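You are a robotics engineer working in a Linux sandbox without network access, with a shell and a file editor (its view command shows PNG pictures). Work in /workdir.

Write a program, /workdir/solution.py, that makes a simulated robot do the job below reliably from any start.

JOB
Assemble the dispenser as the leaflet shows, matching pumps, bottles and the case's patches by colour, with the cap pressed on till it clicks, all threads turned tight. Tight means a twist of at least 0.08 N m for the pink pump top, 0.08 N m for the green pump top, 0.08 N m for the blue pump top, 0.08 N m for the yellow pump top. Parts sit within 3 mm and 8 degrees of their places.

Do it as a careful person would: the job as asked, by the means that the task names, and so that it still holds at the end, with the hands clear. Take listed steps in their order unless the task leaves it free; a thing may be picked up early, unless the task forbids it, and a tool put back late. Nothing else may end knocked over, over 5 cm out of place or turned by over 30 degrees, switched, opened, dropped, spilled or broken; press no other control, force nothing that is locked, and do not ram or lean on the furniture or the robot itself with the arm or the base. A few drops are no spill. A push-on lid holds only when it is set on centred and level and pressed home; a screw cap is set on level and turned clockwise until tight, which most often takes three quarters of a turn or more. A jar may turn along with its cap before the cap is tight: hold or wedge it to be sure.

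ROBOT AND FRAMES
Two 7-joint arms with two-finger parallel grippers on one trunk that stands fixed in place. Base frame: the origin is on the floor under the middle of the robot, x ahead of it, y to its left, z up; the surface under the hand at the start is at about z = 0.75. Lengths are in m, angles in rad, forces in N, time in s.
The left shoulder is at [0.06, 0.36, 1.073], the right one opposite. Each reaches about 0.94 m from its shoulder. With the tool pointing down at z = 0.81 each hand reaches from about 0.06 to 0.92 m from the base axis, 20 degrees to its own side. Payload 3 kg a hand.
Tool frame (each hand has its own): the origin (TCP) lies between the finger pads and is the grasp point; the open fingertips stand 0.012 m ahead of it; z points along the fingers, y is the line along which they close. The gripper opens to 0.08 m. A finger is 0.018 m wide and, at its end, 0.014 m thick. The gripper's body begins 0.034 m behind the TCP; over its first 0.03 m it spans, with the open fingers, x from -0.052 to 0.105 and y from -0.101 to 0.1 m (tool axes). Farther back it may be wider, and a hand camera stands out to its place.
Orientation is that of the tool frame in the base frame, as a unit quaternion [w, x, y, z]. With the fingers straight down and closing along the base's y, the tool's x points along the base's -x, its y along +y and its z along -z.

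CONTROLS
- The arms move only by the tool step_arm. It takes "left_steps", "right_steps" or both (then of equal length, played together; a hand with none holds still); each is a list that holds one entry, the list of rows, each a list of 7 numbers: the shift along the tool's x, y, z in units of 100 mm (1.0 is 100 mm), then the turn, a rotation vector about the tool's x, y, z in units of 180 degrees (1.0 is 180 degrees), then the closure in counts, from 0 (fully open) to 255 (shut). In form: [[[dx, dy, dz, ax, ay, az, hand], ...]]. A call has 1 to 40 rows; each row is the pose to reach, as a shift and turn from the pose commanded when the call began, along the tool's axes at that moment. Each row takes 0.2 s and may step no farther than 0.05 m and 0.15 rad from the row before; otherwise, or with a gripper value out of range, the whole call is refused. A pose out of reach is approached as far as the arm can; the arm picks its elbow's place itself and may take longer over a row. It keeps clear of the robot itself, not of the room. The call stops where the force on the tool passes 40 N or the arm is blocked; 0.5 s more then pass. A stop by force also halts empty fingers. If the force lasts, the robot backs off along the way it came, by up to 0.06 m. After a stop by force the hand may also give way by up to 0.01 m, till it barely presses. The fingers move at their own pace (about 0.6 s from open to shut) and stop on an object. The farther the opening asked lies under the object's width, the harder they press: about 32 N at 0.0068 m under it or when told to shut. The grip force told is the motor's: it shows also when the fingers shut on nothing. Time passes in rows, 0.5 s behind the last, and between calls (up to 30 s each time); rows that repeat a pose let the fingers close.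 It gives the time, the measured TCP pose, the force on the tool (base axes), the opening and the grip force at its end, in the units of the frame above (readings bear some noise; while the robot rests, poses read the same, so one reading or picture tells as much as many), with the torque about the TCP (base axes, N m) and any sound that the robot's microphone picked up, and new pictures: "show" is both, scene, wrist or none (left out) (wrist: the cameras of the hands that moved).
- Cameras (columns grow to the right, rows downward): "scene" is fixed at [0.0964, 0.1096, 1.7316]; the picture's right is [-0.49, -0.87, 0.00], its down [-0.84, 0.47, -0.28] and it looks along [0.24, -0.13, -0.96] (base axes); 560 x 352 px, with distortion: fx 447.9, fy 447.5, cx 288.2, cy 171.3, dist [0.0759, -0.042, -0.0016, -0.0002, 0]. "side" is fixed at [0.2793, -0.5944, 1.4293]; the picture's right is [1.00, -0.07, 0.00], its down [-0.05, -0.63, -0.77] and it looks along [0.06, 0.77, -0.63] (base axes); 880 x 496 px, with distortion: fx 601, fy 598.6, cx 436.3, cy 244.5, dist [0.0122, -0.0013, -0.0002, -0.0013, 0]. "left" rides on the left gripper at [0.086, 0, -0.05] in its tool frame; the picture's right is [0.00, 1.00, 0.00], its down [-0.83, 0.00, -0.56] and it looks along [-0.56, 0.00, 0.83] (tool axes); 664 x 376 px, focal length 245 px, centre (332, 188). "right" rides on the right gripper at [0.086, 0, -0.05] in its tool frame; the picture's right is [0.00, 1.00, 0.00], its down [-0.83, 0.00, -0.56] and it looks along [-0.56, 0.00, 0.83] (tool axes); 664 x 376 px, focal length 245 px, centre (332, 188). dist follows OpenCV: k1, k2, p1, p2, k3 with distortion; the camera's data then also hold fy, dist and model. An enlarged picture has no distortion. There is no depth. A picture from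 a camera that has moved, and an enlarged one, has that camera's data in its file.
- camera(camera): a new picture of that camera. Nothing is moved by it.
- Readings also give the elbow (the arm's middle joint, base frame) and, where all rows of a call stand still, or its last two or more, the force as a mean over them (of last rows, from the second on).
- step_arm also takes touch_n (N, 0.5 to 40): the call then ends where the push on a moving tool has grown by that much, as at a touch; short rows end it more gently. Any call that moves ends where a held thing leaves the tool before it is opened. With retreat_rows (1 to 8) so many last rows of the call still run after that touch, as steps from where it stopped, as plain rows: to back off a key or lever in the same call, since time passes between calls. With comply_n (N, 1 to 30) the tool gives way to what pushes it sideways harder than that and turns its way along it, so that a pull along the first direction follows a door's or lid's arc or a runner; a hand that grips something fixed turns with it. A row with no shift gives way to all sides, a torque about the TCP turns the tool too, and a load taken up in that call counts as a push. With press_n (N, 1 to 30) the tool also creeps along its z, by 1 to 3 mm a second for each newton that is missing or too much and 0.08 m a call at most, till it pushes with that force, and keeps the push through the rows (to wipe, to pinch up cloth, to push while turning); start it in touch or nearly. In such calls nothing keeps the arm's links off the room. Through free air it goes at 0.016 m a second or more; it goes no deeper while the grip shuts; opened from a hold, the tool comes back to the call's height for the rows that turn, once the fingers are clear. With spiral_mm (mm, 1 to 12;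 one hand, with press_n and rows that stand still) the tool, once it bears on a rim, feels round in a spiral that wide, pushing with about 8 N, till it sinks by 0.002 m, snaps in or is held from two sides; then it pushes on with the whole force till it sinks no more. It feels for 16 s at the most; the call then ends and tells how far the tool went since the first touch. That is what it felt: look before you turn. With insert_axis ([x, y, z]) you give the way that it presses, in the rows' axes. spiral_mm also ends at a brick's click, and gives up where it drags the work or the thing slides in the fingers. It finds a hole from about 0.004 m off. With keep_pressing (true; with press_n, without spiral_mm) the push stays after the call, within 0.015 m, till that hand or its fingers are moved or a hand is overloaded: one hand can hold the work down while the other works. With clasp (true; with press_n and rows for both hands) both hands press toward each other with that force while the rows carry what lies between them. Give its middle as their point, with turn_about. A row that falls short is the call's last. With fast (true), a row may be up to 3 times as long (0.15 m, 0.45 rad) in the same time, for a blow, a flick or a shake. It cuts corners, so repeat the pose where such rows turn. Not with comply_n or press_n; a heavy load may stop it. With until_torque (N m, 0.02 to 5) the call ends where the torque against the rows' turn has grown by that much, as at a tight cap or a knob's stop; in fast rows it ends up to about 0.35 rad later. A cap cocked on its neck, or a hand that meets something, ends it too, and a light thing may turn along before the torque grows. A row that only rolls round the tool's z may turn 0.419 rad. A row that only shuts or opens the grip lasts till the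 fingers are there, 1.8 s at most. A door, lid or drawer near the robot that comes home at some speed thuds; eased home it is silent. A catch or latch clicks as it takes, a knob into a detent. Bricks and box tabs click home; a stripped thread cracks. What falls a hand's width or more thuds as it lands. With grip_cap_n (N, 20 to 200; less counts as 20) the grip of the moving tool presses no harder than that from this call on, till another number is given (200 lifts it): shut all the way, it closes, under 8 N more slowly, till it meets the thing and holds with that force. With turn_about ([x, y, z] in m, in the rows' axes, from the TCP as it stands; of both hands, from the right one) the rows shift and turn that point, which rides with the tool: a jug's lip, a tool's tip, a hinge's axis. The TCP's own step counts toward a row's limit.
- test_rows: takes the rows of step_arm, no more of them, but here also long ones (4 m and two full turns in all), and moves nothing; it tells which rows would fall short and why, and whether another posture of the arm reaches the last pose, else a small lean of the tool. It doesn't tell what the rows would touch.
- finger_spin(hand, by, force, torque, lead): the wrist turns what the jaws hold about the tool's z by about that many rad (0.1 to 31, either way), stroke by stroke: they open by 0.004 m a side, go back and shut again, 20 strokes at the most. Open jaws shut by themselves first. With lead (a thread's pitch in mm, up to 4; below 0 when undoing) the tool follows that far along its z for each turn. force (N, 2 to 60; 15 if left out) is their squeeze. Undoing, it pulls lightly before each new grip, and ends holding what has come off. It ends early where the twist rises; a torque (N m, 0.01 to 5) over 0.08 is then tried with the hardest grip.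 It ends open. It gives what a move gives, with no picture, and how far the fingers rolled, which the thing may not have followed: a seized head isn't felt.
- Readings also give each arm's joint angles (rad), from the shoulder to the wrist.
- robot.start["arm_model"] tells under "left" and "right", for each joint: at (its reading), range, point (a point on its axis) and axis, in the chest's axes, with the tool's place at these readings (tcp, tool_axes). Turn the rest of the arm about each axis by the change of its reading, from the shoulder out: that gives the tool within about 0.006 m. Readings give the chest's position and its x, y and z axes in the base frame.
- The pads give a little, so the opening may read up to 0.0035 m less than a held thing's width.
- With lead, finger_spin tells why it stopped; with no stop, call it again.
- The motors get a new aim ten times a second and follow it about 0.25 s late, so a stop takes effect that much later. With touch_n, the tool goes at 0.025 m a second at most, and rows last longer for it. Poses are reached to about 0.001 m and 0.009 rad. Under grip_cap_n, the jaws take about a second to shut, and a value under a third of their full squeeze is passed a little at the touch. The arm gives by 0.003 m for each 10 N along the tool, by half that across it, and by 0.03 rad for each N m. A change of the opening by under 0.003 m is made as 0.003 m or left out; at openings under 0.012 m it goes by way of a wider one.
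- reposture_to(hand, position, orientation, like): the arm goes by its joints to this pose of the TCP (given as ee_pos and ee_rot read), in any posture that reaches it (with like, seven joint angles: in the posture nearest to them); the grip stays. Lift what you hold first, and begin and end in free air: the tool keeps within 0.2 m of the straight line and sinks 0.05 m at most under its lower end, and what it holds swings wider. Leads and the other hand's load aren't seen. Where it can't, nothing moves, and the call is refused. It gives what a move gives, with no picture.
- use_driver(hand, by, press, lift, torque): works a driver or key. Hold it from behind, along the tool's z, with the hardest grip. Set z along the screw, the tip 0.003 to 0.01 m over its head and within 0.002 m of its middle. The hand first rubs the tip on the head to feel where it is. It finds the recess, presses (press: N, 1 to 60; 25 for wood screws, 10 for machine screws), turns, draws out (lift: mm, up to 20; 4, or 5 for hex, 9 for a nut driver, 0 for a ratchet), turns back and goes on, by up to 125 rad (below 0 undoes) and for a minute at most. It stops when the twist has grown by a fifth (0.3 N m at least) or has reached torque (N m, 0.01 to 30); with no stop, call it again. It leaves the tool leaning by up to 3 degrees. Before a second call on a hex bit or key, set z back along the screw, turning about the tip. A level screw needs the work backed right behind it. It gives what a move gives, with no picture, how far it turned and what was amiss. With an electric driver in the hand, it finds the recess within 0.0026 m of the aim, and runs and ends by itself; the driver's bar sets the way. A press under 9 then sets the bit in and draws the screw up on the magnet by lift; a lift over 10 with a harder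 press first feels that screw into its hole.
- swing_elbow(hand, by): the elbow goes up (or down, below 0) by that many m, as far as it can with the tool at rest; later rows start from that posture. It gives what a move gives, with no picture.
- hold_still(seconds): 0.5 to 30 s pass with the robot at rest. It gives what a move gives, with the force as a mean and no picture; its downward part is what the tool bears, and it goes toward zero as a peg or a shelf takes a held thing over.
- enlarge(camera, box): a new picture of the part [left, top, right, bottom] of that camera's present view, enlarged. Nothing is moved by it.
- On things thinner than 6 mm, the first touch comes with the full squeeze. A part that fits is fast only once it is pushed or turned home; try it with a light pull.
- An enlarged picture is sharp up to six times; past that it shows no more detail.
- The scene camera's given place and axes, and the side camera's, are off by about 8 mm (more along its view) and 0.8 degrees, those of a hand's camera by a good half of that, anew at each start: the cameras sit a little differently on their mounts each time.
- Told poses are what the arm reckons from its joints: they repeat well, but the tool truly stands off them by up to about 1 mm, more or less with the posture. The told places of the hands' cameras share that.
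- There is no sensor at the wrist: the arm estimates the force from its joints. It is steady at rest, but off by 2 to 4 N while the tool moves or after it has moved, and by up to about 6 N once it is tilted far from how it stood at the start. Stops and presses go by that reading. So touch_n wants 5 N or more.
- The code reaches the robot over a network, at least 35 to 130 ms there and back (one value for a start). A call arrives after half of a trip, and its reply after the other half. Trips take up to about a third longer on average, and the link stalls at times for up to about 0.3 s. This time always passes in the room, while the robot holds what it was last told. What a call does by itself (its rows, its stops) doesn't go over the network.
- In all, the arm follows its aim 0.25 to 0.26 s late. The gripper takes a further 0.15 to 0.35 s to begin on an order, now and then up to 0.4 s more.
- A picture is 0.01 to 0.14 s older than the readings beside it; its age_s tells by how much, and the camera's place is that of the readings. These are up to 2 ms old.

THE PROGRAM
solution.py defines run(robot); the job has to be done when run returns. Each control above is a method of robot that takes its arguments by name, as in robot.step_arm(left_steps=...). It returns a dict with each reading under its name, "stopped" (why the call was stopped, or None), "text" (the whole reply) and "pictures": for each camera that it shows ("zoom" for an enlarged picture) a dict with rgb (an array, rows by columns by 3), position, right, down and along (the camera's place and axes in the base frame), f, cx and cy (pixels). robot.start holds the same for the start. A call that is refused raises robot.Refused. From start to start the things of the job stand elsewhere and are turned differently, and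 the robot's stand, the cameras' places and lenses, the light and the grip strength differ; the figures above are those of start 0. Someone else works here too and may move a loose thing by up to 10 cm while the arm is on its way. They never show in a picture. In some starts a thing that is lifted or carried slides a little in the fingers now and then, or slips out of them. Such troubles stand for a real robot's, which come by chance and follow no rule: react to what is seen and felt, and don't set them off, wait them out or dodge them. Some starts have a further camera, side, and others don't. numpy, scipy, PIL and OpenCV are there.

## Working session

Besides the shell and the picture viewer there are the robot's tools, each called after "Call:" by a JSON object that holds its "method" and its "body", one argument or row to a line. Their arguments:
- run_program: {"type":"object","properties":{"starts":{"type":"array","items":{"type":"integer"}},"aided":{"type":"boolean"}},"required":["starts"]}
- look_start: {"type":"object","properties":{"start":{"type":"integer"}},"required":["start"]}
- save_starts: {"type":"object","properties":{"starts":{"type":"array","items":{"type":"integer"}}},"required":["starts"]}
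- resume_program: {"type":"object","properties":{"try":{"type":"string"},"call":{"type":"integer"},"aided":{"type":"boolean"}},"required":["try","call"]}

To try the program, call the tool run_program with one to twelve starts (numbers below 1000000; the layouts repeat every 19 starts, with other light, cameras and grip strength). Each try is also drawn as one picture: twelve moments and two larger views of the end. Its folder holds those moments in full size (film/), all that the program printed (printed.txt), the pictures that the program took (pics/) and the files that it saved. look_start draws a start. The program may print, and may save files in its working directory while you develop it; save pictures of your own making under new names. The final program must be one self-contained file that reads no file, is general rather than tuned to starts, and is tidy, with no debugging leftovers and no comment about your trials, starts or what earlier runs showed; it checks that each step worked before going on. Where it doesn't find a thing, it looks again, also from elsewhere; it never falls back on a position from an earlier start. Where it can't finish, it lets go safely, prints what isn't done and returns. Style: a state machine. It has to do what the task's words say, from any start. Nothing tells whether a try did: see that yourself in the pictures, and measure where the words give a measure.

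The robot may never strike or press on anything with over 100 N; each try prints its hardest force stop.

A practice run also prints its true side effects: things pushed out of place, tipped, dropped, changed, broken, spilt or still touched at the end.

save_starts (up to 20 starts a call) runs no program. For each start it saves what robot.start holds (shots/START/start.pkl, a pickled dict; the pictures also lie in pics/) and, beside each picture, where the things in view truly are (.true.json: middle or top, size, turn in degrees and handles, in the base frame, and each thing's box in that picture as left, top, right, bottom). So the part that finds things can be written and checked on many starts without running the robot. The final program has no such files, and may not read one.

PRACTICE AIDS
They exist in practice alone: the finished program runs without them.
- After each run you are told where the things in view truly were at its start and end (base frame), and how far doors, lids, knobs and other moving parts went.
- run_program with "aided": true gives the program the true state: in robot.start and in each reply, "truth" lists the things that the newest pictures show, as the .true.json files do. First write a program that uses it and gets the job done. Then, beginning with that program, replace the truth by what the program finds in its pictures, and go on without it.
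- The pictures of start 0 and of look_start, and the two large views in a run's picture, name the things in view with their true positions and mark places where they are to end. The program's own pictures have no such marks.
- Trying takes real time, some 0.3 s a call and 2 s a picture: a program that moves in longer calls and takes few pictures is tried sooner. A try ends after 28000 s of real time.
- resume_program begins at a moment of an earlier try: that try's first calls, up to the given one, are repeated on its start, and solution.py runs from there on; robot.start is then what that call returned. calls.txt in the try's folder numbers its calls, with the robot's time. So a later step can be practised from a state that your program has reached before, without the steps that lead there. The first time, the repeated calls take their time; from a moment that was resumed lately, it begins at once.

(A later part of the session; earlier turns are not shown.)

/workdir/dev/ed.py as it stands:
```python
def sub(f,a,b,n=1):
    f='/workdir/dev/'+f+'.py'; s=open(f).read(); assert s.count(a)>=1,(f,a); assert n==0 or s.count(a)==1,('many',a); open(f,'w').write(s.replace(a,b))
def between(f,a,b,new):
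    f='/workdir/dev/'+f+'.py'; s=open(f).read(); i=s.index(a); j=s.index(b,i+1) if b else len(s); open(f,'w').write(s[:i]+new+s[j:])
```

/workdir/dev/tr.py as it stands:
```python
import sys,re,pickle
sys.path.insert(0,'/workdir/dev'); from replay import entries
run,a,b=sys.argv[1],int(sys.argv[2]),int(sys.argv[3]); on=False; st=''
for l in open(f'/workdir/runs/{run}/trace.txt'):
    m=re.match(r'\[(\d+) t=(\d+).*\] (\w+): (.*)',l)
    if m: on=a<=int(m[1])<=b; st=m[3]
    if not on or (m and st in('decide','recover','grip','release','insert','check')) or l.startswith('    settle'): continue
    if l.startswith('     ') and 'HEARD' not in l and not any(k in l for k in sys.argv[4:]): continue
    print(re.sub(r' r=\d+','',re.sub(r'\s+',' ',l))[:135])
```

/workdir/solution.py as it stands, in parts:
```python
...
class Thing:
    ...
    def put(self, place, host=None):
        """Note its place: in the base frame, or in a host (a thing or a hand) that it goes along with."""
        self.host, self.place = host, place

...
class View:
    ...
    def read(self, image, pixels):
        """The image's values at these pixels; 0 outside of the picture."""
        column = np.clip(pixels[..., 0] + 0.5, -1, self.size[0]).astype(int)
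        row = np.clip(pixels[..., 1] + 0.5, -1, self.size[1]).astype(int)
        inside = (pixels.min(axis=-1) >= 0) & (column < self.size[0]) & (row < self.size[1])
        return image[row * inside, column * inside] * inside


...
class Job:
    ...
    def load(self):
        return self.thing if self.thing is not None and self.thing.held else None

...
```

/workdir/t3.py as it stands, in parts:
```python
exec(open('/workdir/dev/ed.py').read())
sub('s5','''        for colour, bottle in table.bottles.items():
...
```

```bash
cd /workdir; cat dev/s5.py
```

```text
# ----------------------------------------------------------------------------- the job

class Job:
    """The state machine.  Each state is a method that returns the next state, or None at the end.

    prepare -> survey -> decide, and from decide, step by step:
        approach -> grip -> carry -> insert [-> ease_in or press] -> release -> check -> decide
        approach -> screw, drag or probe -> decide
        change_arms or unwind -> decide
        finish
    A setback in any state leads to recover -> survey.  A load that won't go in goes by
    put_back to where it came from.  Where the hand has no room at a thing, a neighbour is
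    moved aside.  When a step has failed too often, the job ends in give_up."""

    PATIENCE = 7                    # setbacks for one step
    MOST_MOVES = 16                 # moves for one step
    MOST_SETBACKS, MOST_STATES = 20, 400        # for the whole job
    HOVER = 0.07
    CRUISE = TABLE + 0.125          # the hand and its load cross the table above this height
    TIGHT_TWIST = 0.15
    # where the camera looks, along the board (m), and the tool's yaw and pitch (degrees)
    VIEWPOINTS = [(0.03, 0, 20), (-0.05, 45, 5), (-0.15, 0, -15), (-0.29, 0, 15), (-0.11, -55, 15), (0.0, -100, 0)]
    # what is added to the aim, in turn, when a thing catches on the rim of its place
    NUDGES = [(0, 0), (0, 0), (1, 0), (-1, 0), (2, 0), (-2, 0), (0, 1), (0, -1),
              (3, 0), (-3, 0), (1.5, 1), (1.5, -1), (-1.5, 1), (-1.5, -1)]

    def __init__(self, robot):
        self.refused = robot.Refused
        self.arm, self.spare = Arm(robot, "left"), Arm(robot, "right")
        self.table = Table()
        self.step = "look over the table"
        self.thing = self.grasp = self.goal = None
        self.action = None              # the state that follows the approach
        self.way_back = None            # the goal that is the place where the load came from
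        self.seat = None                # the load's place in the hand, as last known for sure
        self.fumbles = 0                # setbacks since the load was taken
        self.balked = set()             # steps, ways and arms for which no plan was within reach
        self.clearing = False           # is the thing only being moved aside?
        self.blocked = None             # the thing for whose sake others were moved aside
        self.set_aside = set()
        self.screwed, self.clicked, self.unwound = Counter(), False, False
        self.setbacks, self.moves, self.surveys = Counter(), Counter(), 0

    def run(self):
        state = self.prepare
        for count in itertools.count():
            if count == self.MOST_STATES or sum(self.setbacks.values()) >= self.MOST_SETBACKS:
                state = self.give_up
            try:
                state = state()
            except (Setback, self.refused) as setback:
                print(f"Setback ({self.step}): {setback}")
                self.setbacks[self.step] += 1
                state = self.recover if self.load or not self.exhausted else self.give_up
            if state is None:
                return

    # -- what is known

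    @property
    def load(self):
        return self.thing if self.thing is not None and self.thing.held else None

    @property
    def capping(self):
        return self.thing is self.table.cap and self.goal.host is self.table.case

    @property
    def shortfall(self):
        """How far the load is above its goal."""
        return self.thing.pose.pos[2] - self.goal.pose.pos[2]

    @property
    def exhausted(self):
        return self.setbacks[self.step] >= self.PATIENCE or self.moves[self.step] >= self.MOST_MOVES

    def in_case(self, colour):
        return self.table.bottles[colour].host is self.table.case

    def undone(self):
        steps = []
        for colour in COLOURS:
            if colour not in self.table.tight:
                steps.append(f"the {colour} pump is not screwed tight")
            if not self.in_case(colour):
                steps.append(f"the {colour} bottle is not in the case")
        return steps + ([] if self.clicked else ["the cap is not pressed on"])

    # -- states that look and think

    def prepare(self):
        """Both hands rise, and the spare one goes out of the way."""
        self.arm.go(self.arm.pose.shifted(Z * 0.1))
        self.spare.go(self.spare.pose.shifted(Z * 0.1), self.spare.rest)
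        return self.survey

    def survey(self):
        """Look over the table from several places, other ones each time, and find everything."""
        arm, table = self.arm, self.table
        wander = np.random.default_rng(self.surveys).uniform(-1, 1, 4) * min(self.surveys, 2)
        self.surveys += 1
        views = []
        if table.board.pose is None:
            for x, y in ((0.36, 0.15), (0.55, 0.05)):
                arm.go(Pose([x + 0.04 * wander[0], y + 0.1 * wander[1], 1.18], pointing_down(0, 15 * DEG)))
                views.append(self.overview())
            table.find(table.board, views)
            if table.board.pose is None:
                raise Setback("the board is not to be seen")
        for along, yaw, pitch in self.VIEWPOINTS:
            point = table.board.pose.pos + [0.02 + 0.02 * wander[0], along + 0.03 * wander[1], 0.04]
            pose = arm.viewpoint(point, yaw + 12 * wander[2], pitch + 4 * wander[3], self.survey_height())
            if arm.strain(pose) < np.inf:
                arm.go(pose, tolerance=np.inf)
                views += [self.overview(), self.overview(0.5)]
        if not arm.lens.calibrated:
            points = calibrate(arm.lens, views)
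            table.leaflet = table.leaflet or Leaflet.among(points, views)
            table.update(views)
            arm.lens.error = arm.lens.error.shifted(Z @ CAMERA.rot * table.height_error(views))
        table.update(views)
        if not arm.lens.calibrated:
            raise Setback("the pictures are too poor to measure by")
        if table.board.pose is None:
            raise Setback("the board is not to be seen")
        return self.decide

    def decide(self):
        """Choose the next step, and how to do it."""
        table = self.table
        if not self.undone():
            return self.finish
        if self.load:
            again = self.fumbles < 2 and not self.exhausted and not self.clearing
            return (again and self.plan(self.load)) or (self.put_back if self.fumbles < 4 else self.let_go)
        if self.exhausted:
            return self.give_up
        if self.arm.wound_up and not self.unwound:
            return self.unwind
        self.unwound = False
        for bottle in table.strays():
            state = bottle not in self.set_aside and self.plan(bottle)
            if state:
                return state
        colour = next((colour for colour in COLOURS if not self.in_case(colour)), None)
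        bottle, pump = table.bottles.get(colour), table.pumps.get(colour)
        if colour is None:
            state = self.plan(table.cap)
        elif pump is not None and (table.in_socket(bottle) or self.blocked is pump):
            state = self.plan(pump)
        elif colour in table.tight or not table.in_socket(bottle):
            state = self.plan(bottle)
        else:
            state = self.plan_screwing(bottle)
        step, thing = self.step, self.thing
        state = state or (self.setbacks[step] and self.plan_clearing(thing))
        if not state:
            self.step = step
            raise Setback(f"there is no way to get at the {thing.name}")
        return state

    def unwind(self):
        self.unwound = True
        self.rise(self.arm.ready.pos[2])
        self.arm.unwind()
        return self.decide

    def change_arms(self):
        self.moves[self.step] += 1
        self.rise()
        self.arm.go(self.arm.rest)
        self.arm, self.spare = self.spare, self.arm
        self.arm.go(self.arm.ready)
        return self.decide if self.arm.lens.calibrated else self.survey

    # -- planning

    def plan(self, thing):
        """Choose arm, grasp and goal for moving the thing on.  Returns the state to begin with, or None."""
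        table = self.table
        for_case = thing is table.cap or table.is_dispenser(thing)
        self.step, self.thing = f"move the {thing.name}" + " to the case" * for_case, thing
        for needed in [thing] + [table.home(thing)[0]] * (for_case or table.is_pump(thing)):
            if needed.pose is None:
                raise Setback(f"the {needed.name} is not to be seen")
        self.clearing = False
        return self.choose(self.ways) or self.choose(self.drags)

    def plan_clearing(self, blocked):
        """Choose a neighbour of a thing that the hand can't get at, to be moved aside."""
        table = self.table

        def distance(point):
            return np.linalg.norm((point - blocked.middle)[:2])

        def ways(thing, planner, arm):
            grasps = self.upright_grasps(thing)
            if thing is not table.cap:
                yield grasps, [goal for goal in self.socket_goals(planner, arm) if distance(goal.pose.pos) > 0.14]
            spots = [spot for spot in planner.relief.free_spots(0.07, thing.middle, 80) if distance(spot) > 0.2]
            yield grasps, [Goal(upright(spot, yaw), cost=3 * np.linalg.norm(spot - thing.middle))
                           for spot in spots for yaw in QUARTERS]

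        movable = [thing for thing in table.things(blocked, table.board, table.rack, table.case, *table.pumps.values())
                   if thing.host is None and thing.stands and distance(thing.middle) < 0.14]
        for thing in sorted(movable, key=lambda thing: distance(thing.middle)):
            self.step, self.thing, self.clearing = f"move the {thing.name} aside", thing, True
            state = not self.exhausted and self.choose(ways)
            if state:
                self.set_aside.add(thing)
                self.blocked = blocked
                return state
        return None

    def choose(self, ways):
        """Take the first of these ways that an arm can go.  Returns the state to begin with, or None."""
        thing = self.thing
        planner = Planner(self.table, thing)
        for arm in [self.arm] if thing.held else sorted((self.arm, self.spare), key=lambda arm: arm.name):
            attempt = (self.step, ways.__name__, arm.name)
            for grasps, goals in ways(thing, planner, arm):
                if thing.held:
                    grasps = [self.grasp._replace(tool=thing.place.inverse())]
                choices = planner.choices(arm, grasps, goals)
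                if arm is not self.arm:
                    if choices and attempt not in self.balked:
                        return self.change_arms
                    continue
                skip = max(0, self.setbacks[self.step] - 1)
                for _, self.grasp, self.goal in choices[skip:] + choices[:skip]:
                    ends = [self.tool_at(self.goal.looks[0]), self.tool_at(0)]
                    if not thing.held:
                        ends = [self.grasp_pose(self.HOVER), self.grasp_pose(0), self.grasp_pose(0.11)] + ends
                    if arm.reaches(*ends):
                        self.moves[self.step] += 1
                        self.action = self.grip if self.grasp.width else self.probe if thing.stands else self.drag
                        return self.carry if thing.held else self.approach
            if arm is self.arm:
                self.balked.add(attempt)
        return None

    def plan_screwing(self, bottle):
        """Choose a grasp on the pump's collar from which the hand has room to turn."""
        self.step, self.thing, self.action = f"screw the {bottle.colour} pump tight", bottle, self.screw
        if self.setbacks[self.step]:        # the pump may sit askew, so the bottle's own edges are the guide
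            bottle.shape = dispenser_shape(bottle.colour, PUMP_LOOSE, pump_edges=False)
        planner = Planner(self.table, bottle)

        def cost(arm, yaw):
            grasps = [screwing_grasp(yaw + swing) for swing in range(-90, 11, 20)]
            return sum(planner.cost(arm, bottle.pose @ grasp.tool, grasp.opening) for grasp in grasps)

        for arm in (self.arm, self.spare):
            least, yaw = min((cost(arm, yaw), yaw) for yaw in range(0, 360, 15))
            if least < np.inf:
                self.grasp = screwing_grasp(yaw)
                self.moves[self.step] += 1
                return self.approach if arm is self.arm else self.change_arms
        return None

    def upright_grasps(self, thing):
        if thing is self.table.cap:
            return cap_grasps()
        if self.table.is_pump(thing):
            return collar_grasps(0)
        if self.table.is_dispenser(thing):
            return collar_grasps(PUMP_TIGHT)
        if thing.colour in self.table.pumps:
            return body_grasps((0, 20, 35, -20)) + neck_grasps()
        return body_grasps([45])

    def lying_grasps(self, thing):
        """The grasps for raising it, those for shifting it and those for dragging it."""
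        if thing is self.table.cap:
            raising = raising_grasps(55, 57.8, 80)
            if thing.pose.tilt > 155 * DEG:
                return raising, overturned(raising, thing.shape.middle), []
            return raising, shifting_grasps([35], 57.8, 80), dragging_grasps([35, 18, 52], 57.8)
        if self.table.is_pump(thing):
            on_head = [grasp._replace(cost=grasp.cost + 3) for grasp in shifting_grasps([27], 16.5, 38)]
            return (rolled(raising_grasps(10, 19, 36)), rolled(shifting_grasps([10], 19, 34)) + on_head,
                    dragging_grasps([7], 19.4) + dragging_grasps([27], 14.2))
        raising = raising_grasps(88, 19, 36) if self.table.is_dispenser(thing) else raising_grasps(66, 22.6, 38)
        return raising, shifting_grasps([45, 25, 12, 66], 22.6, 38), dragging_grasps([45, 25, 12, 66], 22.6)

    def next_goals(self, thing, planner, arm):
        """Where the thing has to go next."""
        table = self.table
        host, place = table.home(thing)
        if thing is table.cap:
            return [Goal(upright(place, yaw), host, (70 * MM, 14 * MM), 4 * MM) for yaw in QUARTERS]
        if table.is_pump(thing):
            front = (table.case.pose or host.pose).yaw - host.pose.yaw
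            return [Goal(upright(place, yaw + THREAD_TURN), host, (84 * MM, 30 * MM), 9 * MM,
                         0.15 * abs(wrap(yaw - front))) for yaw in QUARTERS]
        if table.is_dispenser(thing):
            return [Goal(upright(place, yaw), host, (118 * MM, 62 * MM), 8 * MM, 4.0 * bool(yaw)) for yaw in QUARTERS]
        return self.socket_goals(planner, arm)

    def ways(self, thing, planner, arm):
        """Lists of grasps and goals that bring the thing on, the most direct ones first."""
        goals = self.next_goals(thing, planner, arm)
        tumbled = thing is self.table.cap and self.table.cap_tumbled        # it is stood up and probed first
< truncated lines 306-343 >
...ockets.  Those over which the arm is at ease for screwing cost least."""
        board = self.table.board
        goals = []
        for socket in SOCKETS:
            mouth = board.pose.apply(socket + block((-11, 0, 11), (-11, 0, 11), [19]))
            if planner.relief.lift(mouth, 0) < 0:
                cost = (min(arm.strain(Pose(mouth[4] + Z * 0.08, pointing_down())), 5)
                        + 3 * np.linalg.norm(mouth[4] - (self.table.rack.pose or board.pose).pos))
                goals += [socket_goal(board, upright(socket, yaw), cost) for yaw in QUARTERS]
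        return goals

    # -- states that move a thing

    def approach(self):
        """Bring the open hand over the thing, and see exactly where the thing is."""
        self.arm.asked_opening = self.grasp.opening
        self.travel(self.grasp_pose(self.HOVER))
        views = []
        for height in (self.HOVER, 0.03):
            self.arm.go(self.grasp_pose(height), step=0.02)
            views.append(self.arm.look(self.thing.points))
            if not self.table.confirm(self.thing, views):
                raise Setback(f"the {self.thing.name} is not where it was")
        if self.table.is_dispenser(self.thing) and self.table.at_home(self.thing):
            self.table.note_arrivals()
            return self.decide
        return self.action

    def drag(self):
        """Slide a lying thing to where there is room to take it, with the fingertips on top of it."""
        arm, thing = self.arm, self.thing
        arm.lower(self.grasp_pose(-5 * MM), 8 * MM)
        if abs(arm.pose.pos[2] - self.grasp_pose(0).pos[2]) > 4 * MM:
            raise Setback(f"the fingertips are not on the {thing.name}")
        shift = (self.goal.pose.pos - thing.pose.pos) * [1, 1, 0]
        pressed = arm.pose.shifted(-Z * 2 * MM)
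        arm.follow([pressed] * 2 + arm.path(pressed, pressed.shifted(shift), 5 * MM), touch_n=18)
        arm.go(arm.pose.shifted(Z * 0.1), step=0.02)
        views = [arm.look(), arm.look(thing.points)]
        self.table.find(thing, views)
        return self.decide

    def probe(self):
        """Feel whether the cap stands on its open end or on its top."""
        cap = self.thing
        self.arm.go(self.grasp_pose(0.015), step=0.02)
        sunk = self.arm.lower(self.grasp_pose(-15 * MM), 5 * MM)
        self.arm.go(self.grasp_pose(self.HOVER), step=0.015)
        if sunk:
            cap.put(cap.pose.turned(cap.pose.rot[:, 0] * np.pi, cap.middle))
        self.table.cap_tumbled = sunk
        return self.decide

    def grip(self):
        arm, thing = self.arm, self.thing
        self.descend()
        arm.open_to(0)
        if abs(arm.opening - self.grasp.width) > 3 * MM:
            raise Setback(f"the fingers missed the {thing.name}")
        place = arm.pose.inverse() @ thing.pose
        self.seat = place.shifted(-Y * place.apply(self.grasp.tool.pos[2] * Z)[1])
        if self.table.in_socket(thing):
            self.way_back = socket_goal(self.table.board, self.table.board.pose.inverse() @ thing.pose)
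        elif self.table.is_pump(thing) and thing.stands:
            self.way_back = Goal(thing.pose, None, (84 * MM, 30 * MM), 9 * MM)
        else:
            self.way_back = Goal(thing.pose)
        self.fumbles = 0
        self.balked.clear()
        thing.put(self.seat, arm)
        thing.handled = True
        if thing is self.blocked and self.goal.host is not None:
            self.blocked = None
            self.set_aside.clear()
        arm.heard.clear()
        return self.carry

    def carry(self):
        """Lift the thing, see how it sits in the fingers and take it to above its goal."""
        pose = self.arm.pose
        self.arm.go(pose.shifted(Z * max(0.02, self.clear_height([pose]) - pose.pos[2])), step=0.015)
        self.sight_load(self.arm.look(self.thing.points))
        slide = np.linalg.norm(self.thing.place.inverse().pos - self.grasp.tool.pos)
        if slide > 7 * MM and not self.thing.stands and self.goal is not self.way_back:
            print(f"The {self.thing.name} has slid in the fingers, and is taken anew.")
            return self.put_back
        self.travel(self.tool_at(self.goal.looks[0]))
        return self.insert

    def insert(self):
        """Lower the thing into its place, looking and correcting on the way."""
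        arm, goal = self.arm, self.goal
        for nudge in self.nudges(1.1 * MM if self.capping else 2 * MM):
            for upper, lower in zip(goal.looks, goal.looks[1:]):
                self.aim(upper)
                if not arm.lower(self.tool_at(lower), 3 * MM):
                    raise Setback(f"the {self.thing.name} was stopped on its way down")
            self.aim(goal.looks[-1], nudge)
            arm.lower(self.tool_at(-4 * MM).shifted(nudge), 6.5 * MM)
            self.check_hold()
            if self.shortfall < goal.slack:
                if self.table.is_pump(self.thing) and goal.host is not None:
                    return self.ease_in
                return self.press if self.capping else self.release
            arm.go(self.tool_at(goal.looks[0]).shifted(nudge), step=0.012)
        raise Setback(f"the {self.thing.name} does not go into its place")

    def ease_in(self):
        """Work a pump's collar off the rim of the neck.  The thread may have caught, so it is hardly lifted."""
        for nudge in self.nudges(MM)[1:8]:
            if self.shortfall < 4 * MM:
                break
            self.arm.go(self.tool_at(self.shortfall + 2 * MM).shifted(nudge))
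            self.arm.lower(self.tool_at(-4 * MM).shifted(nudge), 6.5 * MM)
        return self.release

    def press(self):
        """Push the cap home."""
        for force in (18, 30):
            self.arm.feel(self.arm.pose.shifted(-Z * 16 * MM), force, MM)
            self.clicked = any("snap" in sound or "click" in sound for sound in self.arm.heard)
            if self.clicked:
                return self.release
        raise Setback("the cap does not click")

    def release(self):
        self.open_up()
        self.thing.put(self.goal.pose)
        self.arm.go(self.arm.pose.shifted(Z * self.HOVER), step=0.015)
        return self.check

    def check(self):
        """See that the thing has stayed where it was put.  If not, feel whether it clings to a finger."""
        if self.table.confirm(self.thing, [self.arm.look(self.thing.points)], 2) or self.clicked:
            self.table.note_arrivals()
            return self.decide
        self.arm.open_to(0)
        if self.holds():
            self.thing.put(self.seat, self.arm)
        raise Setback(f"the {self.thing.name} is not where it was put")

    def screw(self):
        """Turn the pump on the bottle in the socket till it is tight."""
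        arm, bottle = self.arm, self.thing
        self.descend()
        reply = arm.call("finger_spin", hand=arm.name, by=12, force=20, torque=self.TIGHT_TWIST,
                         lead=THREAD_PITCH / MM)
        self.screwed[bottle.colour] += abs(reply["fingers rolled"])
        arm.open_to(self.grasp.opening)
        if reply["stopped"] is None:
            share = min(self.screwed[bottle.colour] / THREAD_TURN, 1)
            bottle.shape = dispenser_shape(bottle.colour, PUMP_LOOSE + share * (PUMP_TIGHT - PUMP_LOOSE))
            arm.go(arm.pose.shifted(Z * self.HOVER), step=0.015)
            return self.decide
        if "twist" not in reply["stopped"]:
            raise Setback(f"the screwing was stopped: {reply['stopped']}")
        if self.screwed[bottle.colour] < 0.7 * THREAD_TURN:
            arm.call("finger_spin", hand=arm.name, by=-0.5 - self.screwed.pop(bottle.colour), force=30,
                     lead=-THREAD_PITCH / MM)
            raise Setback("the pump jammed early, and is turned back")
        arm.go(arm.pose.shifted(Z * 0.04), step=0.015)
        self.table.tight.add(bottle.colour)
        bottle.shape = dispenser_shape(bottle.colour, PUMP_TIGHT)
        return self.decide

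    # -- states that end a step or the job

    def recover(self):
        """Get clear of the things, keeping hold of a load."""
        self.fumbles += 1
        if self.load and not self.holds():
            self.load.put(None)
        if not self.load and self.grasp:
            self.arm.open_to(self.grasp.opening)
        self.rise(self.survey_height())
        return self.survey

    def put_back(self):
        """Take the load back to where it came from."""
        self.goal = self.way_back
        return self.carry

    def let_go(self):
        """Lower the load till it touches a free part of the table, and open the fingers."""
        arm, thing = self.arm, self.thing
        spots = Relief(self.table).free_spots(0.05, thing.middle, 30)
        low = np.array([*thing.middle[:2], thing.points[:, 2].min()])
        targets = [arm.pose.shifted(spot - low) for spot in spots]
        target = next((pose for pose in targets if arm.strain(pose) < np.inf), arm.pose.shifted(Z * (TABLE - low[2])))
        self.travel(target.shifted(Z * self.HOVER))
        arm.lower(target.shifted(-Z * 4 * MM), 8 * MM)
        self.open_up()
        thing.put(thing.pose)
        return self.recover

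    def give_up(self):
        try:
            if self.load and self.holds():
                self.let_go()
            self.rise()
        except (Setback, self.refused) as setback:
            print(f"The hand could not get clear: {setback}")
        print("Not done: " + "; ".join(self.undone()) + ".")

    def finish(self):
        self.arm.go(self.arm.pose.shifted(Z * 0.1))
        print("The dispenser is assembled.")

    # -- moves and looks that the states share

    def grasp_pose(self, height):
        """The tool's pose that high above the grasp."""
        pose = self.thing.pose
        return (pose @ self.grasp.tool).shifted((pose.axis if self.thing.stands else Z) * height)

    def tool_at(self, height):
        """The tool's pose that holds the thing that high above its goal."""
        tool = self.thing.place.inverse() if self.thing.held else self.grasp.tool
        return (self.goal.pose @ tool).shifted(Z * height)

    def nudges(self, size):
        """The nudges at that size, along and across the hand."""
        return [turn(Z * self.arm.yaw(self.arm.pose)) @ [*nudge, 0] * size for nudge in self.NUDGES]

    def survey_height(self):
        return 1.16 if self.load else 1.06

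    def rise(self, height=1.16):
        """Go straight up, well over everything."""
        pose = self.arm.pose
        self.arm.go(pose.shifted(Z * max(0, height - pose.pos[2])), step=0.02, tolerance=np.inf)

    def overview(self, share=1.0):
        """A picture of that share of the camera's field, with the load blanked."""
        return self.arm.look(share=share).blocked(self.load.pieces if self.load else [])

    def clear_height(self, poses, least=TABLE):
        """The height at which the tool passes these poses clear of everything, and above that level."""
        relief = Relief(self.table)
        points = finger_points(round(max(self.arm.opening, self.arm.asked_opening), 3))
        if self.load:
            points = np.vstack([points, self.load.place.apply(surface_points(self.load.shape.points, 0.01))])
        heights = []
        for pose in poses:
            everything = np.vstack([pose.apply(points), self.arm.bulk(pose)])
            heights.append(pose.pos[2] + max(relief.lift(everything), least - everything[:, 2].min()))
        return max(heights)

    def travel(self, target):
        """Go to the target: up, across and down."""
        start = self.arm.pose
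        far = np.linalg.norm((target.pos - start.pos)[:2]) > 0.02
        height = self.clear_height([start] + self.arm.path(start, target, 0.01, 0.06), self.CRUISE if far else TABLE)
        up, over = (pose.shifted(Z * max(0, height - pose.pos[2])) for pose in (start, target))
        self.arm.go(up, over)
        if over.pos[2] > target.pos[2]:
            self.arm.go(target, step=0.02)

    def descend(self):
        """Bring the open fingers down round the thing."""
        self.arm.go(self.grasp_pose(0.02), step=0.02)
        if not self.arm.lower(self.grasp_pose(0), 2 * MM):
            raise Setback("the hand was stopped on its way down")

    def open_up(self):
        """Let go of the load, opening wide where there is room, so that it can't cling to a finger."""
        relief = Relief(self.table)
        wide = [min(round(self.grasp.width + more * MM, 3), Arm.OPEN) for more in (12, 17, 24)]
        roomy = [opening for opening in wide if relief.level(self.arm.pose.apply(finger_points(opening))) > 1]
        self.arm.open_to(max([release_opening(self.grasp)] + roomy))

    def holds(self):
        return self.arm.opening > self.grasp.width / 2

    def check_hold(self):
        if not self.holds():
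            raise Setback(f"the {self.thing.name} has slipped out")

    def sight_load(self, view):
        """Measure how the thing sits in the fingers: about as it did, unless it has plainly slid."""
        self.check_hold()
        thing, tool = self.thing, self.arm.pose
        guess = tool @ self.seat
        across = unit(np.cross(tool.rot[:, 1], guess.axis))
        axes = np.c_[across, np.cross(guess.axis, across), guess.axis]
        roll = 0 if self.table.is_pump(thing) else 1.5 if self.grasp.width < 20 * MM else 0.5

        def fitted(sunk, *spread):
            return fit(thing.shape, guess.shifted(-Z * sunk * MM), [view], spread, self.table.opaque(), tool.pos, axes)

        pose, quality = fitted(0, 0.5, 0.3, 0.3, 0.5, 0.8, roll)
        downward = 0.5 + 3.5 * np.abs(axes[2])
        slides = [(0.17 + sunk / 300, sunk, downward) for sunk in (2, 10, 18)]      # doubt, depth and spread
        slides += [(0.27, 0, (6, 0.5, 6))] * (thing is not self.table.cap)          # its inner edges would fake this
        for doubt, sunk, spread in slides:
            if quality + doubt < 1:
                slid, slid_quality = fitted(sunk, *spread, 0.7, 6, 3 * roll)
                if slid_quality > max(quality + doubt, 0.5):
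                    pose, quality, self.seat = slid, slid_quality - doubt, tool.inverse() @ slid
        thing.put(tool.inverse() @ pose, self.arm)

    def aim(self, height, nudge=0):
        """Look at the load and its goal together, and bring the load right above the goal."""
        goal, thing = self.goal, self.thing
        view = self.arm.look(np.vstack([thing.points] + ([goal.mouth] if goal.host else [])))
        if not (self.capping and height < goal.looks[0]):       # there the case's edges would pass for the cap's
            self.sight_load(view)
        if goal.host is not None and self.table.in_sight(goal.host, view, [thing]):
            if not self.table.confirm(goal.host, [view], 2, [thing]):
                raise Setback(f"the {goal.host.name} is not where it was")
        self.arm.settle(self.tool_at(height).shifted(nudge), 0.5 * MM)


def run(robot):
    Job(robot).run()
```

```bash
cd /workdir; sed -n 300,346p dev/s5.py; python dev/tr.py 033_start280 280 340 | cut -c1-220
```

```text
        return self.socket_goals(planner, arm)

    def ways(self, thing, planner, arm):
        """Lists of grasps and goals that bring the thing on, the most direct ones first."""
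        goals = self.next_goals(thing, planner, arm)
        tumbled = thing is self.table.cap and self.table.cap_tumbled        # it is stood up and probed first
        if thing.stands and not thing.held:
            yield (probing_grasps(), [Goal(thing.pose)]) if tumbled else (self.upright_grasps(thing), goals)
            return
        raising, shifting, _ = self.lying_grasps(thing)
        if not tumbled:
            yield raising, goals
        spots = planner.relief.free_spots(0.06, thing.middle, 40)[::2]
        if not self.table.is_pump(thing):
            yield raising, [Goal(upright(spot, yaw), cost=np.linalg.norm(spot - thing.middle))
                            for spot in spots for yaw in np.arange(0, 360, 30) * DEG]
        goals, slope = [], np.clip(thing.pose.tilt - 90 * DEG, -25 * DEG, 25 * DEG)
        for spot, way in itertools.product(spots, np.arange(0, 360, 45) * DEG):
            place = thing.shape.resting(spot, lying(way))
            cost = 3 * planner.least_cost(arm, raising, place)
            goals += [Goal(spun(place, roll), cost=cost) for roll in (QUARTERS if tumbled else [0])]
            if abs(slope) > 15 * DEG and not tumbled:
                goals.append(Goal(thing.shape.resting(spot, place.rot @ turn(Y * slope)), cost=cost + 5))
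        yield shifting, goals

    def drags(self, thing, planner, arm):
        """Places to which a lying thing can slide freely, and where a grasp has room."""
        raising, shifting, dragging = self.lying_grasps(thing)
        if thing.held or thing.stands or not planner.least_cost(arm, dragging, thing.pose) < np.inf:
            return
        across, along = ((-24, 0, 24), 30) if thing is self.table.cap else ((-6, 6), 44)
        core = thing.pose.apply(block((-4, 4), across, thing.shape.middle[2] / MM + np.linspace(-along, along, 9)))
        goals = []
        for length, way in itertools.product((0.02, 0.04, 0.07, 0.1), np.arange(0, 360, 15) * DEG):
            shift = turn(Z * way) @ X * length
            rubs = sum(planner.relief.blocked(core + unit(shift) * gone) for gone in np.arange(0.005, length, 0.005))
            rolls = self.table.is_pump(thing) * abs(shift @ thing.pose.rot[:, 1])
            cost = planner.least_cost(arm, raising + shifting, thing.pose.shifted(shift))
            stroke = shift * 0.022 / max(rolls, 0.022)          # a round thing soon rolls from under the fingers
            goals.append(Goal(thing.pose.shifted(stroke), cost=cost + 10 * (rubs + length + 3 * rolls)))
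        yield dragging, goals

    def socket_goals(self, planner, arm):
        """The free sockets.  Those over which the arm is at ease for screwing cost least."""
        board = self.table.board
        goals = []
        for socket in SOCKETS:
 feel False left [-0.4 0.5 -0.4] [2.6, -1.2, 3.3] 
[283 t=554] carry: move the cap to the case 
 goal [ 0.3785 -0.036 0.8 ] yaw -61 lean 12 w 0.0575 
 load q 0.81 0.79 in hand [-12.2 0.7 52.1] [0.2574 0.1154 0.778 ] y20 t15.8 ERR [ 2. -2.5 -2.8] yaw 1 tilt 16 
DROP cap row 9 of 11 
Setback (move the cap to the case): the left arm was stopped: the held thing left the tool 
[289 t=564] survey: move the cap to the case 
[308 t=580] approach: move the cap to the case 
 grasp [0. 0. 0.08] yaw -3 lean 1 w 0.000 
 measure cap q 0.72 moved [ 0.3 -0.4 -0.4] [ 0.3745 -0.036 0.7999] y27 t0.5 ERR [ 0.2 -0.8 -1.6] yaw -0 tilt 0 
 measure cap q 0.73 moved [-0.1 0. 0.2] [ 0.3744 -0.036 0.8001] y27 t0.4 ERR [ 0.1 -0.9 -1.4] yaw 0 tilt 0 
[313 t=608] probe: move the cap to the case 
 feel True left [-0.1 -0.7 17.2] [-0.3, -0.3, 4.1] 
 HEARD snap call 316 
 feel True left [-0.7 -0.3 16.2] [0.7, -1.6, 3.0] 
[317 t=614] unwind: move the cap to the case 
[320 t=620] approach: move the cap to the case 
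 grasp [0. 0. 0.054] yaw 27 lean 0 w 0.058 
 measure cap q 0.73 moved [ 0. 0.5 -1.3] [ 0.3744 -0.0354 0.7988] y27 t0.4 ERR [ 0.2 -0.6 -1.7] yaw -1 tilt 0 
 measure cap q 0.73 moved [-0. 0. 0.6] [ 0.3743 -0.0354 0.7994] y28 t0.6 ERR [ 0.1 -0.6 -1.1] yaw -0 tilt 0 
 feel False left [-0.1 -0.3 -0. ] [1.4, -1.7, 2.5] 
[328 t=630] carry: move the cap to the case 
 goal [ 0.3743 -0.0359 0.8 ] yaw 28 lean 0 w 0.0575 
 load q 0.68 0.56 in hand [-0.8 -0.3 53.8] [ 0.3749 -0.0354 0.8754] y27 t1.0 ERR [-0.6 -0.7 -1.1] yaw -1 tilt 0 
 load q 0.73 0.5 in hand [-0.7 -0.3 53.8] [ 0.3744 -0.0359 0.8703] y28 t0.1 ERR [ 0.4 -0.9 -1.2] yaw -0 tilt 1 
 measure case q 0.16 moved [-1. 0.1 0. ] [ 0.3733 -0.0358 0.75 ] y26 t0.0 ERR [ -0.7 0.2 -71. ] yaw -1 tilt 1 
Setback (move the cap to the case): the case is not where it was 
[334 t=639] survey: move the cap to the case 
```

```bash
cd /workdir; grep -n "cap" dev/s3.py | cut -c1-170; grep -n "def probing_grasps" -A14 dev/s4.py; grep -n "heard" dev/s4.py; grep -n "def lower" -A16 dev/s4.py
```

```text
56:        self.cap = Thing("cap", cap_shape(), 0.57)
60:        self.cap_tumbled = False        # if so, its ends may be mixed up: they look alike
63:        return [self.board, self.rack, self.case, *self.bottles.values(), *self.pumps.values(), self.cap]
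71:        return self.things(self.cap, *but)
82:        if thing is self.cap:
149:        elif pose.tilt > 173 * DEG and thing is self.cap:
208:        self.cap_tumbled |= thing is self.cap and thing.handled
248:        if thing is self.cap:
249:            return at_home + self.cap_candidates(views)
267:    def cap_candidates(self, views):
268:        """The cap has no colour of its own, so its outline is tried all over the table."""
282:        turns += [lying(way) for way in np.arange(0, 180, 10) * DEG] * self.cap_tumbled
283:        places = np.vstack([feet + leans @ self.cap.shape.resting(np.zeros(3), rot).pos for rot in turns])
286:        scores = outline_scores(self.cap.shape, places, rotations, wide, self.opaque(board))
259:def probing_grasps():
260-    """Shut fingertips set on the middle of the cap's top."""
261-    return [grasp_at(69 + finger_reach(pitch), yaw, pitch, 0, 0) for yaw in range(0, 360, 15) for pitch in (0, 12, -12)]
262-
263-
264-def raising_grasps(height, width, opening):
265-    """Slanting grasps on a lying thing, with which the hand can also hold it upright."""
266-    return [grasp_at(height, 0, -pitch, width, opening, aside=max(0, finger_reach(90 - pitch) + 3.5 - width / 2))
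267-            for pitch in (40, 45, 49, 53)]
268-
269-
270-def shifting_grasps(heights, width, opening):
271-    """Grasps from above on a lying or leaning thing, with which it can be laid down flat."""
272-    grasps = []
273-    for height, side, slant, higher in itertools.product(heights, (1, -1), range(-44, 45, 11), (0, 2.5)):
24:        self.reading, self.correction, self.asked_opening, self.heard = robot.start, Pose(), self.OPEN, []
30:        if reply.get("heard"):
31:            self.heard.append(str(reply["heard"]))
145:    def lower(self, target, slack):
146-        """Feel the way to the target; a first touch may be a false one.  Did it get that near?"""
147-        for force in (6, 8):
148-            self.feel(target, force)
149-            if self.pose.pos[2] - target.pos[2] < slack:
150-                return True
151-        return False
152-
153-    def reaches(self, *targets):
154-        """Would the arm get through these poses, from where it is?"""
155-        poses = []
156-        for start, end in zip((self.pose, *targets), targets):
157-            poses += self.path(start, end, 0.4, 0.8)
158-        reply = self.call("test_rows", **{self.name + "_steps": [self.rows(poses[:40])]})
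159-        return not reply.get(self.name + " hand would fall short")
160-
161-    @property
```

```bash
cd /workdir; cat runs/0*/trace.txt | grep HEARD | sed 's/ call.*//' | sort | uniq -c; for d in runs/0*/; do n=$(grep -c "HEARD snap" $d/trace.txt 2>/dev/null); [ -n "$n" ] && [ "$n" -gt 1 ] && echo $d $n; done; sed -n 1,60p dev/s4.py; grep -n "clicked" dev/*.py | grep -v final
```

```text
     59       HEARD snap
     36       HEARD thud
      5       HEARD thud, thud


# ---------------------------------------------------------------------------- the arms

class Setback(Exception):
    """A step did not work out."""


class Arm:
    """One arm with its hand and camera."""

    OPEN = 0.08
    UPPER_ARM, FOREARM, FOREARM_DIP = 0.3266, 0.3928, 12.1 * DEG
    HAND_LENGTH, HAND_OFFSET = 0.207, 0.088         # from the wrist to the tool, along and across it
    ROLL_RANGE = 2.68                               # either way from the middle of the last joint's range

    def __init__(self, robot, name):
        self.robot, self.name, self.lens = robot, name, Lens()
        side = 1 if name == "left" else -1
        self.shoulder = np.array([0.06, 0.36 * side, 1.073])
        self.roll_middle = -45 * DEG * side
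        self.rest = Pose([0.36, 0.36 * side, 1.42], pointing_down())
        self.ready = Pose([0.45, 0.15 * side, 1.18], pointing_down())
        self.reading, self.correction, self.asked_opening, self.heard = robot.start, Pose(), self.OPEN, []

    def call(self, control, **arguments):
        reply = getattr(self.robot, control)(**arguments)
        if self.name + "_ee_pos" in reply:
            self.reading = reply
        if reply.get("heard"):
            self.heard.append(str(reply["heard"]))
        return reply

    @property
    def told(self):
        w, x, y, z = self.reading[self.name + "_ee_rot"]
        return Pose(self.reading[self.name + "_ee_pos"], Rotation.from_quat([x, y, z, w]).as_matrix())

    @property
    def pose(self):
        """The tool's pose, in agreement with the camera's place in the latest picture."""
        return self.told @ self.correction

    @property
    def opening(self):
        return self.reading[self.name + "_grip_width"]

    def yaw(self, pose):
        """The tool's yaw, counted on through the wrist's range."""
        middle = heading(pose.pos - self.shoulder) + self.roll_middle
        return middle + wrap(heading(pose.rot[:, 1]) - 90 * DEG - middle)

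    def posture(self, pose):
        """With the elbow up and the tool at that pose: the wrist's place, and the angles
        by which the tool points off the forearm's line, inward and aside."""
        forearm = outward = unit((pose.pos - self.shoulder) * [1, 1, 0])
        for _ in range(4):
            offset = forearm + 0.7 * outward
            offset = unit(offset - (offset @ pose.axis) * pose.axis)
            wrist = pose.pos - self.HAND_LENGTH * pose.axis - self.HAND_OFFSET * offset
dev/plan.py:34:        if th is table.cap and g.host: job.clicked=True
dev/s5.py:43:        self.screwed, self.clicked, self.unwound = Counter(), False, False
dev/s5.py:89:        return steps + ([] if self.clicked else ["the cap is not pressed on"])
dev/s5.py:463:            self.clicked = any("snap" in sound or "click" in sound for sound in self.arm.heard)
dev/s5.py:464:            if self.clicked:
dev/s5.py:476:        if self.table.confirm(self.thing, [self.arm.look(self.thing.points)], 2) or self.clicked:
dev/tail.py:84:    if _skipped and job.clicked: return job.give_up
```

```bash
cd /workdir; grep -n -E "DROP|Setback|HEARD|goal|: move the cap" runs/033_start276/trace.txt | tail -42 | cut -c1-150; sed -n 265,300p dev/s3.py
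```

```text
323:Setback (move the cap to the case): the left arm was stopped: the held thing left the tool
324:[372 t=658 r=1885] recover: move the cap to the case
325:[374 t=661 r=1888] survey: move the cap to the case
334:[383 t=669 r=1918] decide: move the cap to the case
335:[384 t=669 r=1933] approach: move the cap to the case
339:[390 t=687 r=1948] grip: move the cap to the case
341:[393 t=692 r=1955] carry: move the cap to the case
342:    goal [0.3432 0.4366 0.7789] yaw -180 lean 11 w 0.0581
344:[397 t=699 r=1976] insert: move the cap to the case
348:[403 t=705 r=1994] release: move the cap to the case
349:[405 t=708 r=1999] check: move the cap to the case
351:[406 t=708 r=2001] decide: move the cap to the case
352:[407 t=708 r=2002] approach: move the cap to the case
356:[413 t=719 r=2019] grip: move the cap to the case
358:[416 t=724 r=2025] carry: move the cap to the case
359:    goal [0.3477 0.4666 0.75  ] yaw -150 lean 40 w 0.0575
361:[420 t=736 r=2052] insert: move the cap to the case
365:[423 t=739 r=2058] release: move the cap to the case
366:[425 t=742 r=2061] check: move the cap to the case
368:[426 t=742 r=2062] decide: move the cap to the case
369:[427 t=742 r=2063] approach: move the cap to the case
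373:[433 t=753 r=2073] probe: move the cap to the case
375:[436 t=758 r=2077] decide: move the cap to the case
376:[437 t=758 r=2078] approach: move the cap to the case
380:[442 t=767 r=2086] grip: move the cap to the case
382:[445 t=772 r=2090] carry: move the cap to the case
383:    goal [0.4077 0.4321 0.7789] yaw -90 lean 50 w 0.0575
385:      HEARD thud call 449
386:Setback (move the cap to the case): the left arm was stopped: stopped in row 6 (left hand): the held thing left the tool; the commanded pose is no
387:[449 t=782 r=2105] recover: move the cap to the case
388:[451 t=786 r=2108] survey: move the cap to the case
397:[463 t=798 r=2136] decide: move the cap to the case
398:[463 t=798 r=2136] unwind: move the cap to the case
399:[465 t=819 r=2155] decide: move the cap to the case
400:Setback (move the cap to the case): the cap is not to be seen
401:[465 t=819 r=2155] recover: move the cap to the case
402:[467 t=821 r=2157] survey: move the cap to the case
411:[476 t=828 r=2178] decide: move the cap to the case
412:Setback (move the cap to the case): the cap is not to be seen
413:[476 t=828 r=2178] recover: move the cap to the case
414:[478 t=837 r=2189] survey: move the cap to the case
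424:[496 t=852 r=2231] give_up: move the cap to the case
        return at_home + likely

    def cap_candidates(self, views):
        """The cap has no colour of its own, so its outline is tried all over the table."""
        board = self.board
        local = block(range(-220, 160, 5), range(-400, 360, 5), [0])
        local = local[self.allowed(board.pose.apply(local) + X * 0.038)]
        for thing in self.opaque(board):
            own = (thing.pose.inverse() @ board.pose).apply(local)
            nearest = np.clip(own, thing.shape.points.min(axis=0), thing.shape.points.max(axis=0))
            local = local[np.linalg.norm(own - nearest, axis=1) > 0.02]
        half = board.shape.points.max(axis=0)
        outward = (local - np.clip(local, -half, half)) @ board.pose.rot.T
        gap = np.linalg.norm(outward, axis=1, keepdims=True)
        slope = (gap < 0.04) * BOARD_TOP / (gap + 0.035)        # it leans where it overhangs the board
        feet, leans = board.pose.apply(local) + Z * slope * 0.035, turn(np.cross(Z, unit(outward)) * slope)
        turns = [turn(Z * yaw) for yaw in np.arange(0, 90, 10) * DEG]
        turns += [lying(way) for way in np.arange(0, 180, 10) * DEG] * self.cap_tumbled
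        places = np.vstack([feet + leans @ self.cap.shape.resting(np.zeros(3), rot).pos for rot in turns])
        rotations = np.vstack([leans @ rot for rot in turns])
        wide = [view for view in views if view.focal < 1.5 * FOCAL]
        scores = outline_scores(self.cap.shape, places, rotations, wide, self.opaque(board))
        bare = BareTable(self, views)
        scores -= 0.25 * (bare.extent[tuple(bare.cells(places).T)] == 0)        # the table's edge would pass for it
        return [(scores[i], Pose(places[i], rotations[i]))
                for i in distinct(scores, places, rotations[:, :, 2], 0.015, 10)]


class BareTable:
    """A map, in 1 mm cells, of where the pictures show nothing but the table's top, and of how far that reaches."""

    SIZE, COARSE = np.array([800, 1200]), 4

    def __init__(self, table, views):
        self.middle, self.corner = table.middle, table.middle[:2] - [0.35, 0.62]
        cells = np.indices(self.SIZE // self.COARSE).transpose(1, 2, 0) * self.COARSE + self.COARSE / 2
```

```bash
cd /workdir; cat > /tmp/e.py <<'EOF'
exec(open('/workdir/dev/ed.py').read())
sub('s5','self.screwed, self.clicked, self.unwound = Counter(), False, False','self.screwed, self.unwound = Counter(), False')
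sub('s5','''    @property
    def shortfall(self):''','''    @property
    def clicked(self):
        """Has the cap been heard to go home?"""
        return any("snap" in sound or "click" in sound for sound in self.arm.heard + self.spare.heard)

    @property
    def shortfall(self):''')
sub('s5','''            self.clicked = any("snap" in sound or "click" in sound for sound in self.arm.heard)
''','')
sub('s5','''        arm.heard.clear()
''','')
sub('s5','''            self.load.put(None)
        if not self.load and self.grasp:''','''            self.load.put(None)
        if self.load and self.clicked:
            return self.release
        if not self.load and self.grasp:''')
EOF
python /tmp/e.py; sed -i 's/job.clicked=True/job.arm.heard.append("snap")/' dev/plan.py; cat dev/build.sh; grep -n "DROP *=" dev/tail.py; sed -i 's/^DROP = .*/DROP = {}/' dev/tail.py; dev/build.sh final; cp solution.py dev/final_v4.py; mkdir -p dev/v4; cp dev/s[1-5].py dev/v4/; awk 'length>120' solution.py | wc -l; python -m pyflakes solution.py 2>&1 | head; python -c "import solution"; wc solution.py; diff dev/final_v3.py solution.py | head -220
```

```text
#!/bin/bash
cd /workdir
if [ "$1" = final ]; then cat dev/s[1-5].py > solution.py; else cat dev/s[1-5].py dev/tail.py > solution.py; fi
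python3 -c "import ast;ast.parse(open('solution.py').read())" && wc -l solution.py
76:DROP = {}
2177 solution.py
0
python3.13: No module named pyflakes
  2177  12515 106585 solution.py
265,266c265,266
<     return Shape([Solid("plain", square(28.9, 0, 4.5), square(28.9, 69, 4.5))],
<                  [Mark("plain", square(28.9, 69, 4.5))])
---
>     return Shape([Solid("clear", square(28.9, 0, 4.5), square(28.9, 69, 4.5))],
>                  [Mark("clear", square(28.9, 69, 4.5))])
699a700,701
>     elif material == "clear":           # on an even ground, fainter edges count
>         strength = ramp(here / np.clip(np.percentile(here, 75) / 0.05, 0.6, 1), 0.02, 0.12)
811a814
>         self.cap_tumbled = False        # if so, its ends may be mixed up: they look alike
859c862
<         if thing not in self.things() or not thing.stands:
---
>         if not {thing, self.board}.issubset(self.things()) or not thing.stands:
899a903,904
>         elif pose.tilt > 173 * DEG and thing is self.cap:
>             rot = turn(Z * heading(pose.rot[:, 0])) @ turn(X * np.pi)
919c924
<         if guess.tilt > 25 * DEG:
---
>         if 25 * DEG < guess.tilt < 155 * DEG:
930a936,941
>     def note(self, thing, pose):
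>         """Note where a thing is seen.  A bottle that waits for its pump stands square to its socket."""
>         thing.put(pose)
>         if thing in self.bottles.values() and thing.colour in self.pumps and self.in_socket(thing):
>             thing.put(spun(pose, wrap(self.board.pose.yaw - pose.yaw, 90 * DEG)))
> 
935c946
<             thing.put(pose)
---
>             self.note(thing, pose)
950a962
>         self.cap_tumbled |= thing is self.cap and thing.handled
958c970
<                 thing.put(pose)
---
>                 self.note(thing, pose)
1012c1024
<         local = block(range(-220, 160, 5), range(-400, 300, 5), [0])
---
>         local = block(range(-220, 160, 5), range(-400, 360, 5), [0])
1022,1024c1034,1038
<         places = np.tile(board.pose.apply(local) + Z * slope * 0.035, (9, 1))
<         rotations = np.vstack([turn(np.cross(Z, unit(outward)) * slope) @ turn(Z * yaw)
<                                for yaw in np.arange(0, 90, 10) * DEG])
---
>         feet, leans = board.pose.apply(local) + Z * slope * 0.035, turn(np.cross(Z, unit(outward)) * slope)
>         turns = [turn(Z * yaw) for yaw in np.arange(0, 90, 10) * DEG]
>         turns += [lying(way) for way in np.arange(0, 180, 10) * DEG] * self.cap_tumbled
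>         places = np.vstack([feet + leans @ self.cap.shape.resting(np.zeros(3), rot).pos for rot in turns])
>         rotations = np.vstack([leans @ rot for rot in turns])
1026a1041,1042
>         bare = BareTable(self, views)
>         scores -= 0.25 * (bare.extent[tuple(bare.cells(places).T)] == 0)        # the table's edge would pass for it
1032c1048
<     """A map, in 1 mm cells, of where the pictures show nothing but the table's top."""
---
>     """A map, in 1 mm cells, of where the pictures show nothing but the table's top, and of how far that reaches."""
1052a1069,1072
>         patches = cv2.connectedComponents(bare)[1]              # those apart from the board's may be other furniture
>         joined = bare * np.isin(patches, patches[np.linalg.norm(self.points - table.board.pose.pos, axis=2) < 0.15])
>         top = np.vstack([self.points[joined > 0], table.board.points])
>         self.extent = cv2.fillConvexPoly(np.zeros_like(self.mask), self.outline(top), 1)
1103,1104c1123,1124
<         room = cv2.distanceTransform((self.heights == 0).astype(np.uint8), cv2.DIST_L2, 5)[::30, ::30]
<         spots = np.argwhere(room * MM > radius) * 30 * MM + self.bare.corner
---
>         room = cv2.distanceTransform((self.heights == 0).astype(np.uint8), cv2.DIST_L2, 5) * self.bare.extent
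>         spots = np.argwhere(room[::30, ::30] * MM > radius) * 30 * MM + self.bare.corner
1365a1386,1390
> def probing_grasps():
>     """Shut fingertips set on the middle of the cap's top."""
>     return [grasp_at(69 + finger_reach(pitch), yaw, pitch, 0, 0) for yaw in range(0, 360, 15) for pitch in (0, 12, -12)]
> 
> 
1376c1401
<         aside = side * (max(0, finger_reach(slant) + 3.5 - width / 2) + higher)
---
>         aside = side * (max(0, finger_reach(slant) + 3.5 - width / 2, width / 2 - 12) + higher)
1387a1413,1418
> def overturned(grasps, middle):
>     """These grasps on the other end of a square thing, from each of its sides."""
>     return [grasp._replace(tool=spun(Pose().turned(X * np.pi, middle), roll) @ grasp.tool)
>             for grasp in grasps for roll in QUARTERS]
> 
> 
1494,1495c1525
<         approach -> drag -> decide
<         approach -> screw -> decide
---
>         approach -> screw, drag or probe -> decide
1528c1558
<         self.screwed, self.clicked, self.unwound = Counter(), False, False
---
>         self.screwed, self.unwound = Counter(), False
1555a1586,1590
>     def clicked(self):
>         """Has the cap been heard to go home?"""
>         return any("snap" in sound or "click" in sound for sound in self.arm.heard + self.spare.heard)
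> 
>     @property
1723c1758
<                         self.action = self.grip if self.grasp.width else self.drag
---
>                         self.action = self.grip if self.grasp.width else self.probe if thing.stands else self.drag
1762c1797,1800
<             return raising_grasps(55, 57.8, 80), [], []
---
>             raising = raising_grasps(55, 57.8, 80)
>             if thing.pose.tilt > 155 * DEG:
>                 return raising, overturned(raising, thing.shape.middle), []
>             return raising, shifting_grasps([35], 57.8, 80), dragging_grasps([35, 18, 52], 57.8)
1786a1825
>         tumbled = thing is self.table.cap and self.table.cap_tumbled        # it is stood up and probed first
1788c1827
<             yield self.upright_grasps(thing), goals
---
>             yield (probing_grasps(), [Goal(thing.pose)]) if tumbled else (self.upright_grasps(thing), goals)
1791c1830,1831
<         yield raising, goals
---
>         if not tumbled:
>             yield raising, goals
1800,1801c1840,1841
<             goals.append(Goal(place, cost=cost))
<             if abs(slope) > 15 * DEG:
---
>             goals += [Goal(spun(place, roll), cost=cost) for roll in (QUARTERS if tumbled else [0])]
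>             if abs(slope) > 15 * DEG and not tumbled:
1810c1850,1851
<         core = thing.pose.apply(block((-4, 4), (-6, 6), np.linspace(*thing.shape.middle[2] / MM + [-44, 44], 9)))
---
>         across, along = ((-24, 0, 24), 30) if thing is self.table.cap else ((-6, 6), 44)
>         core = thing.pose.apply(block((-4, 4), across, thing.shape.middle[2] / MM + np.linspace(-along, along, 9)))
1863a1905,1915
>     def probe(self):
>         """Feel whether the cap stands on its open end or on its top."""
>         cap = self.thing
>         self.arm.go(self.grasp_pose(0.015), step=0.02)
>         sunk = self.arm.lower(self.grasp_pose(-15 * MM), 5 * MM)
>         self.arm.go(self.grasp_pose(self.HOVER), step=0.015)
>         if sunk:
>             cap.put(cap.pose.turned(cap.pose.rot[:, 0] * np.pi, cap.middle))
>         self.table.cap_tumbled = sunk
>         return self.decide
> 
1885d1936
<         arm.heard.clear()
1931d1981
<             self.clicked = any("snap" in sound or "click" in sound for sound in self.arm.heard)
1982a2033,2034
>         if self.load and self.clicked:
>             return self.release
```

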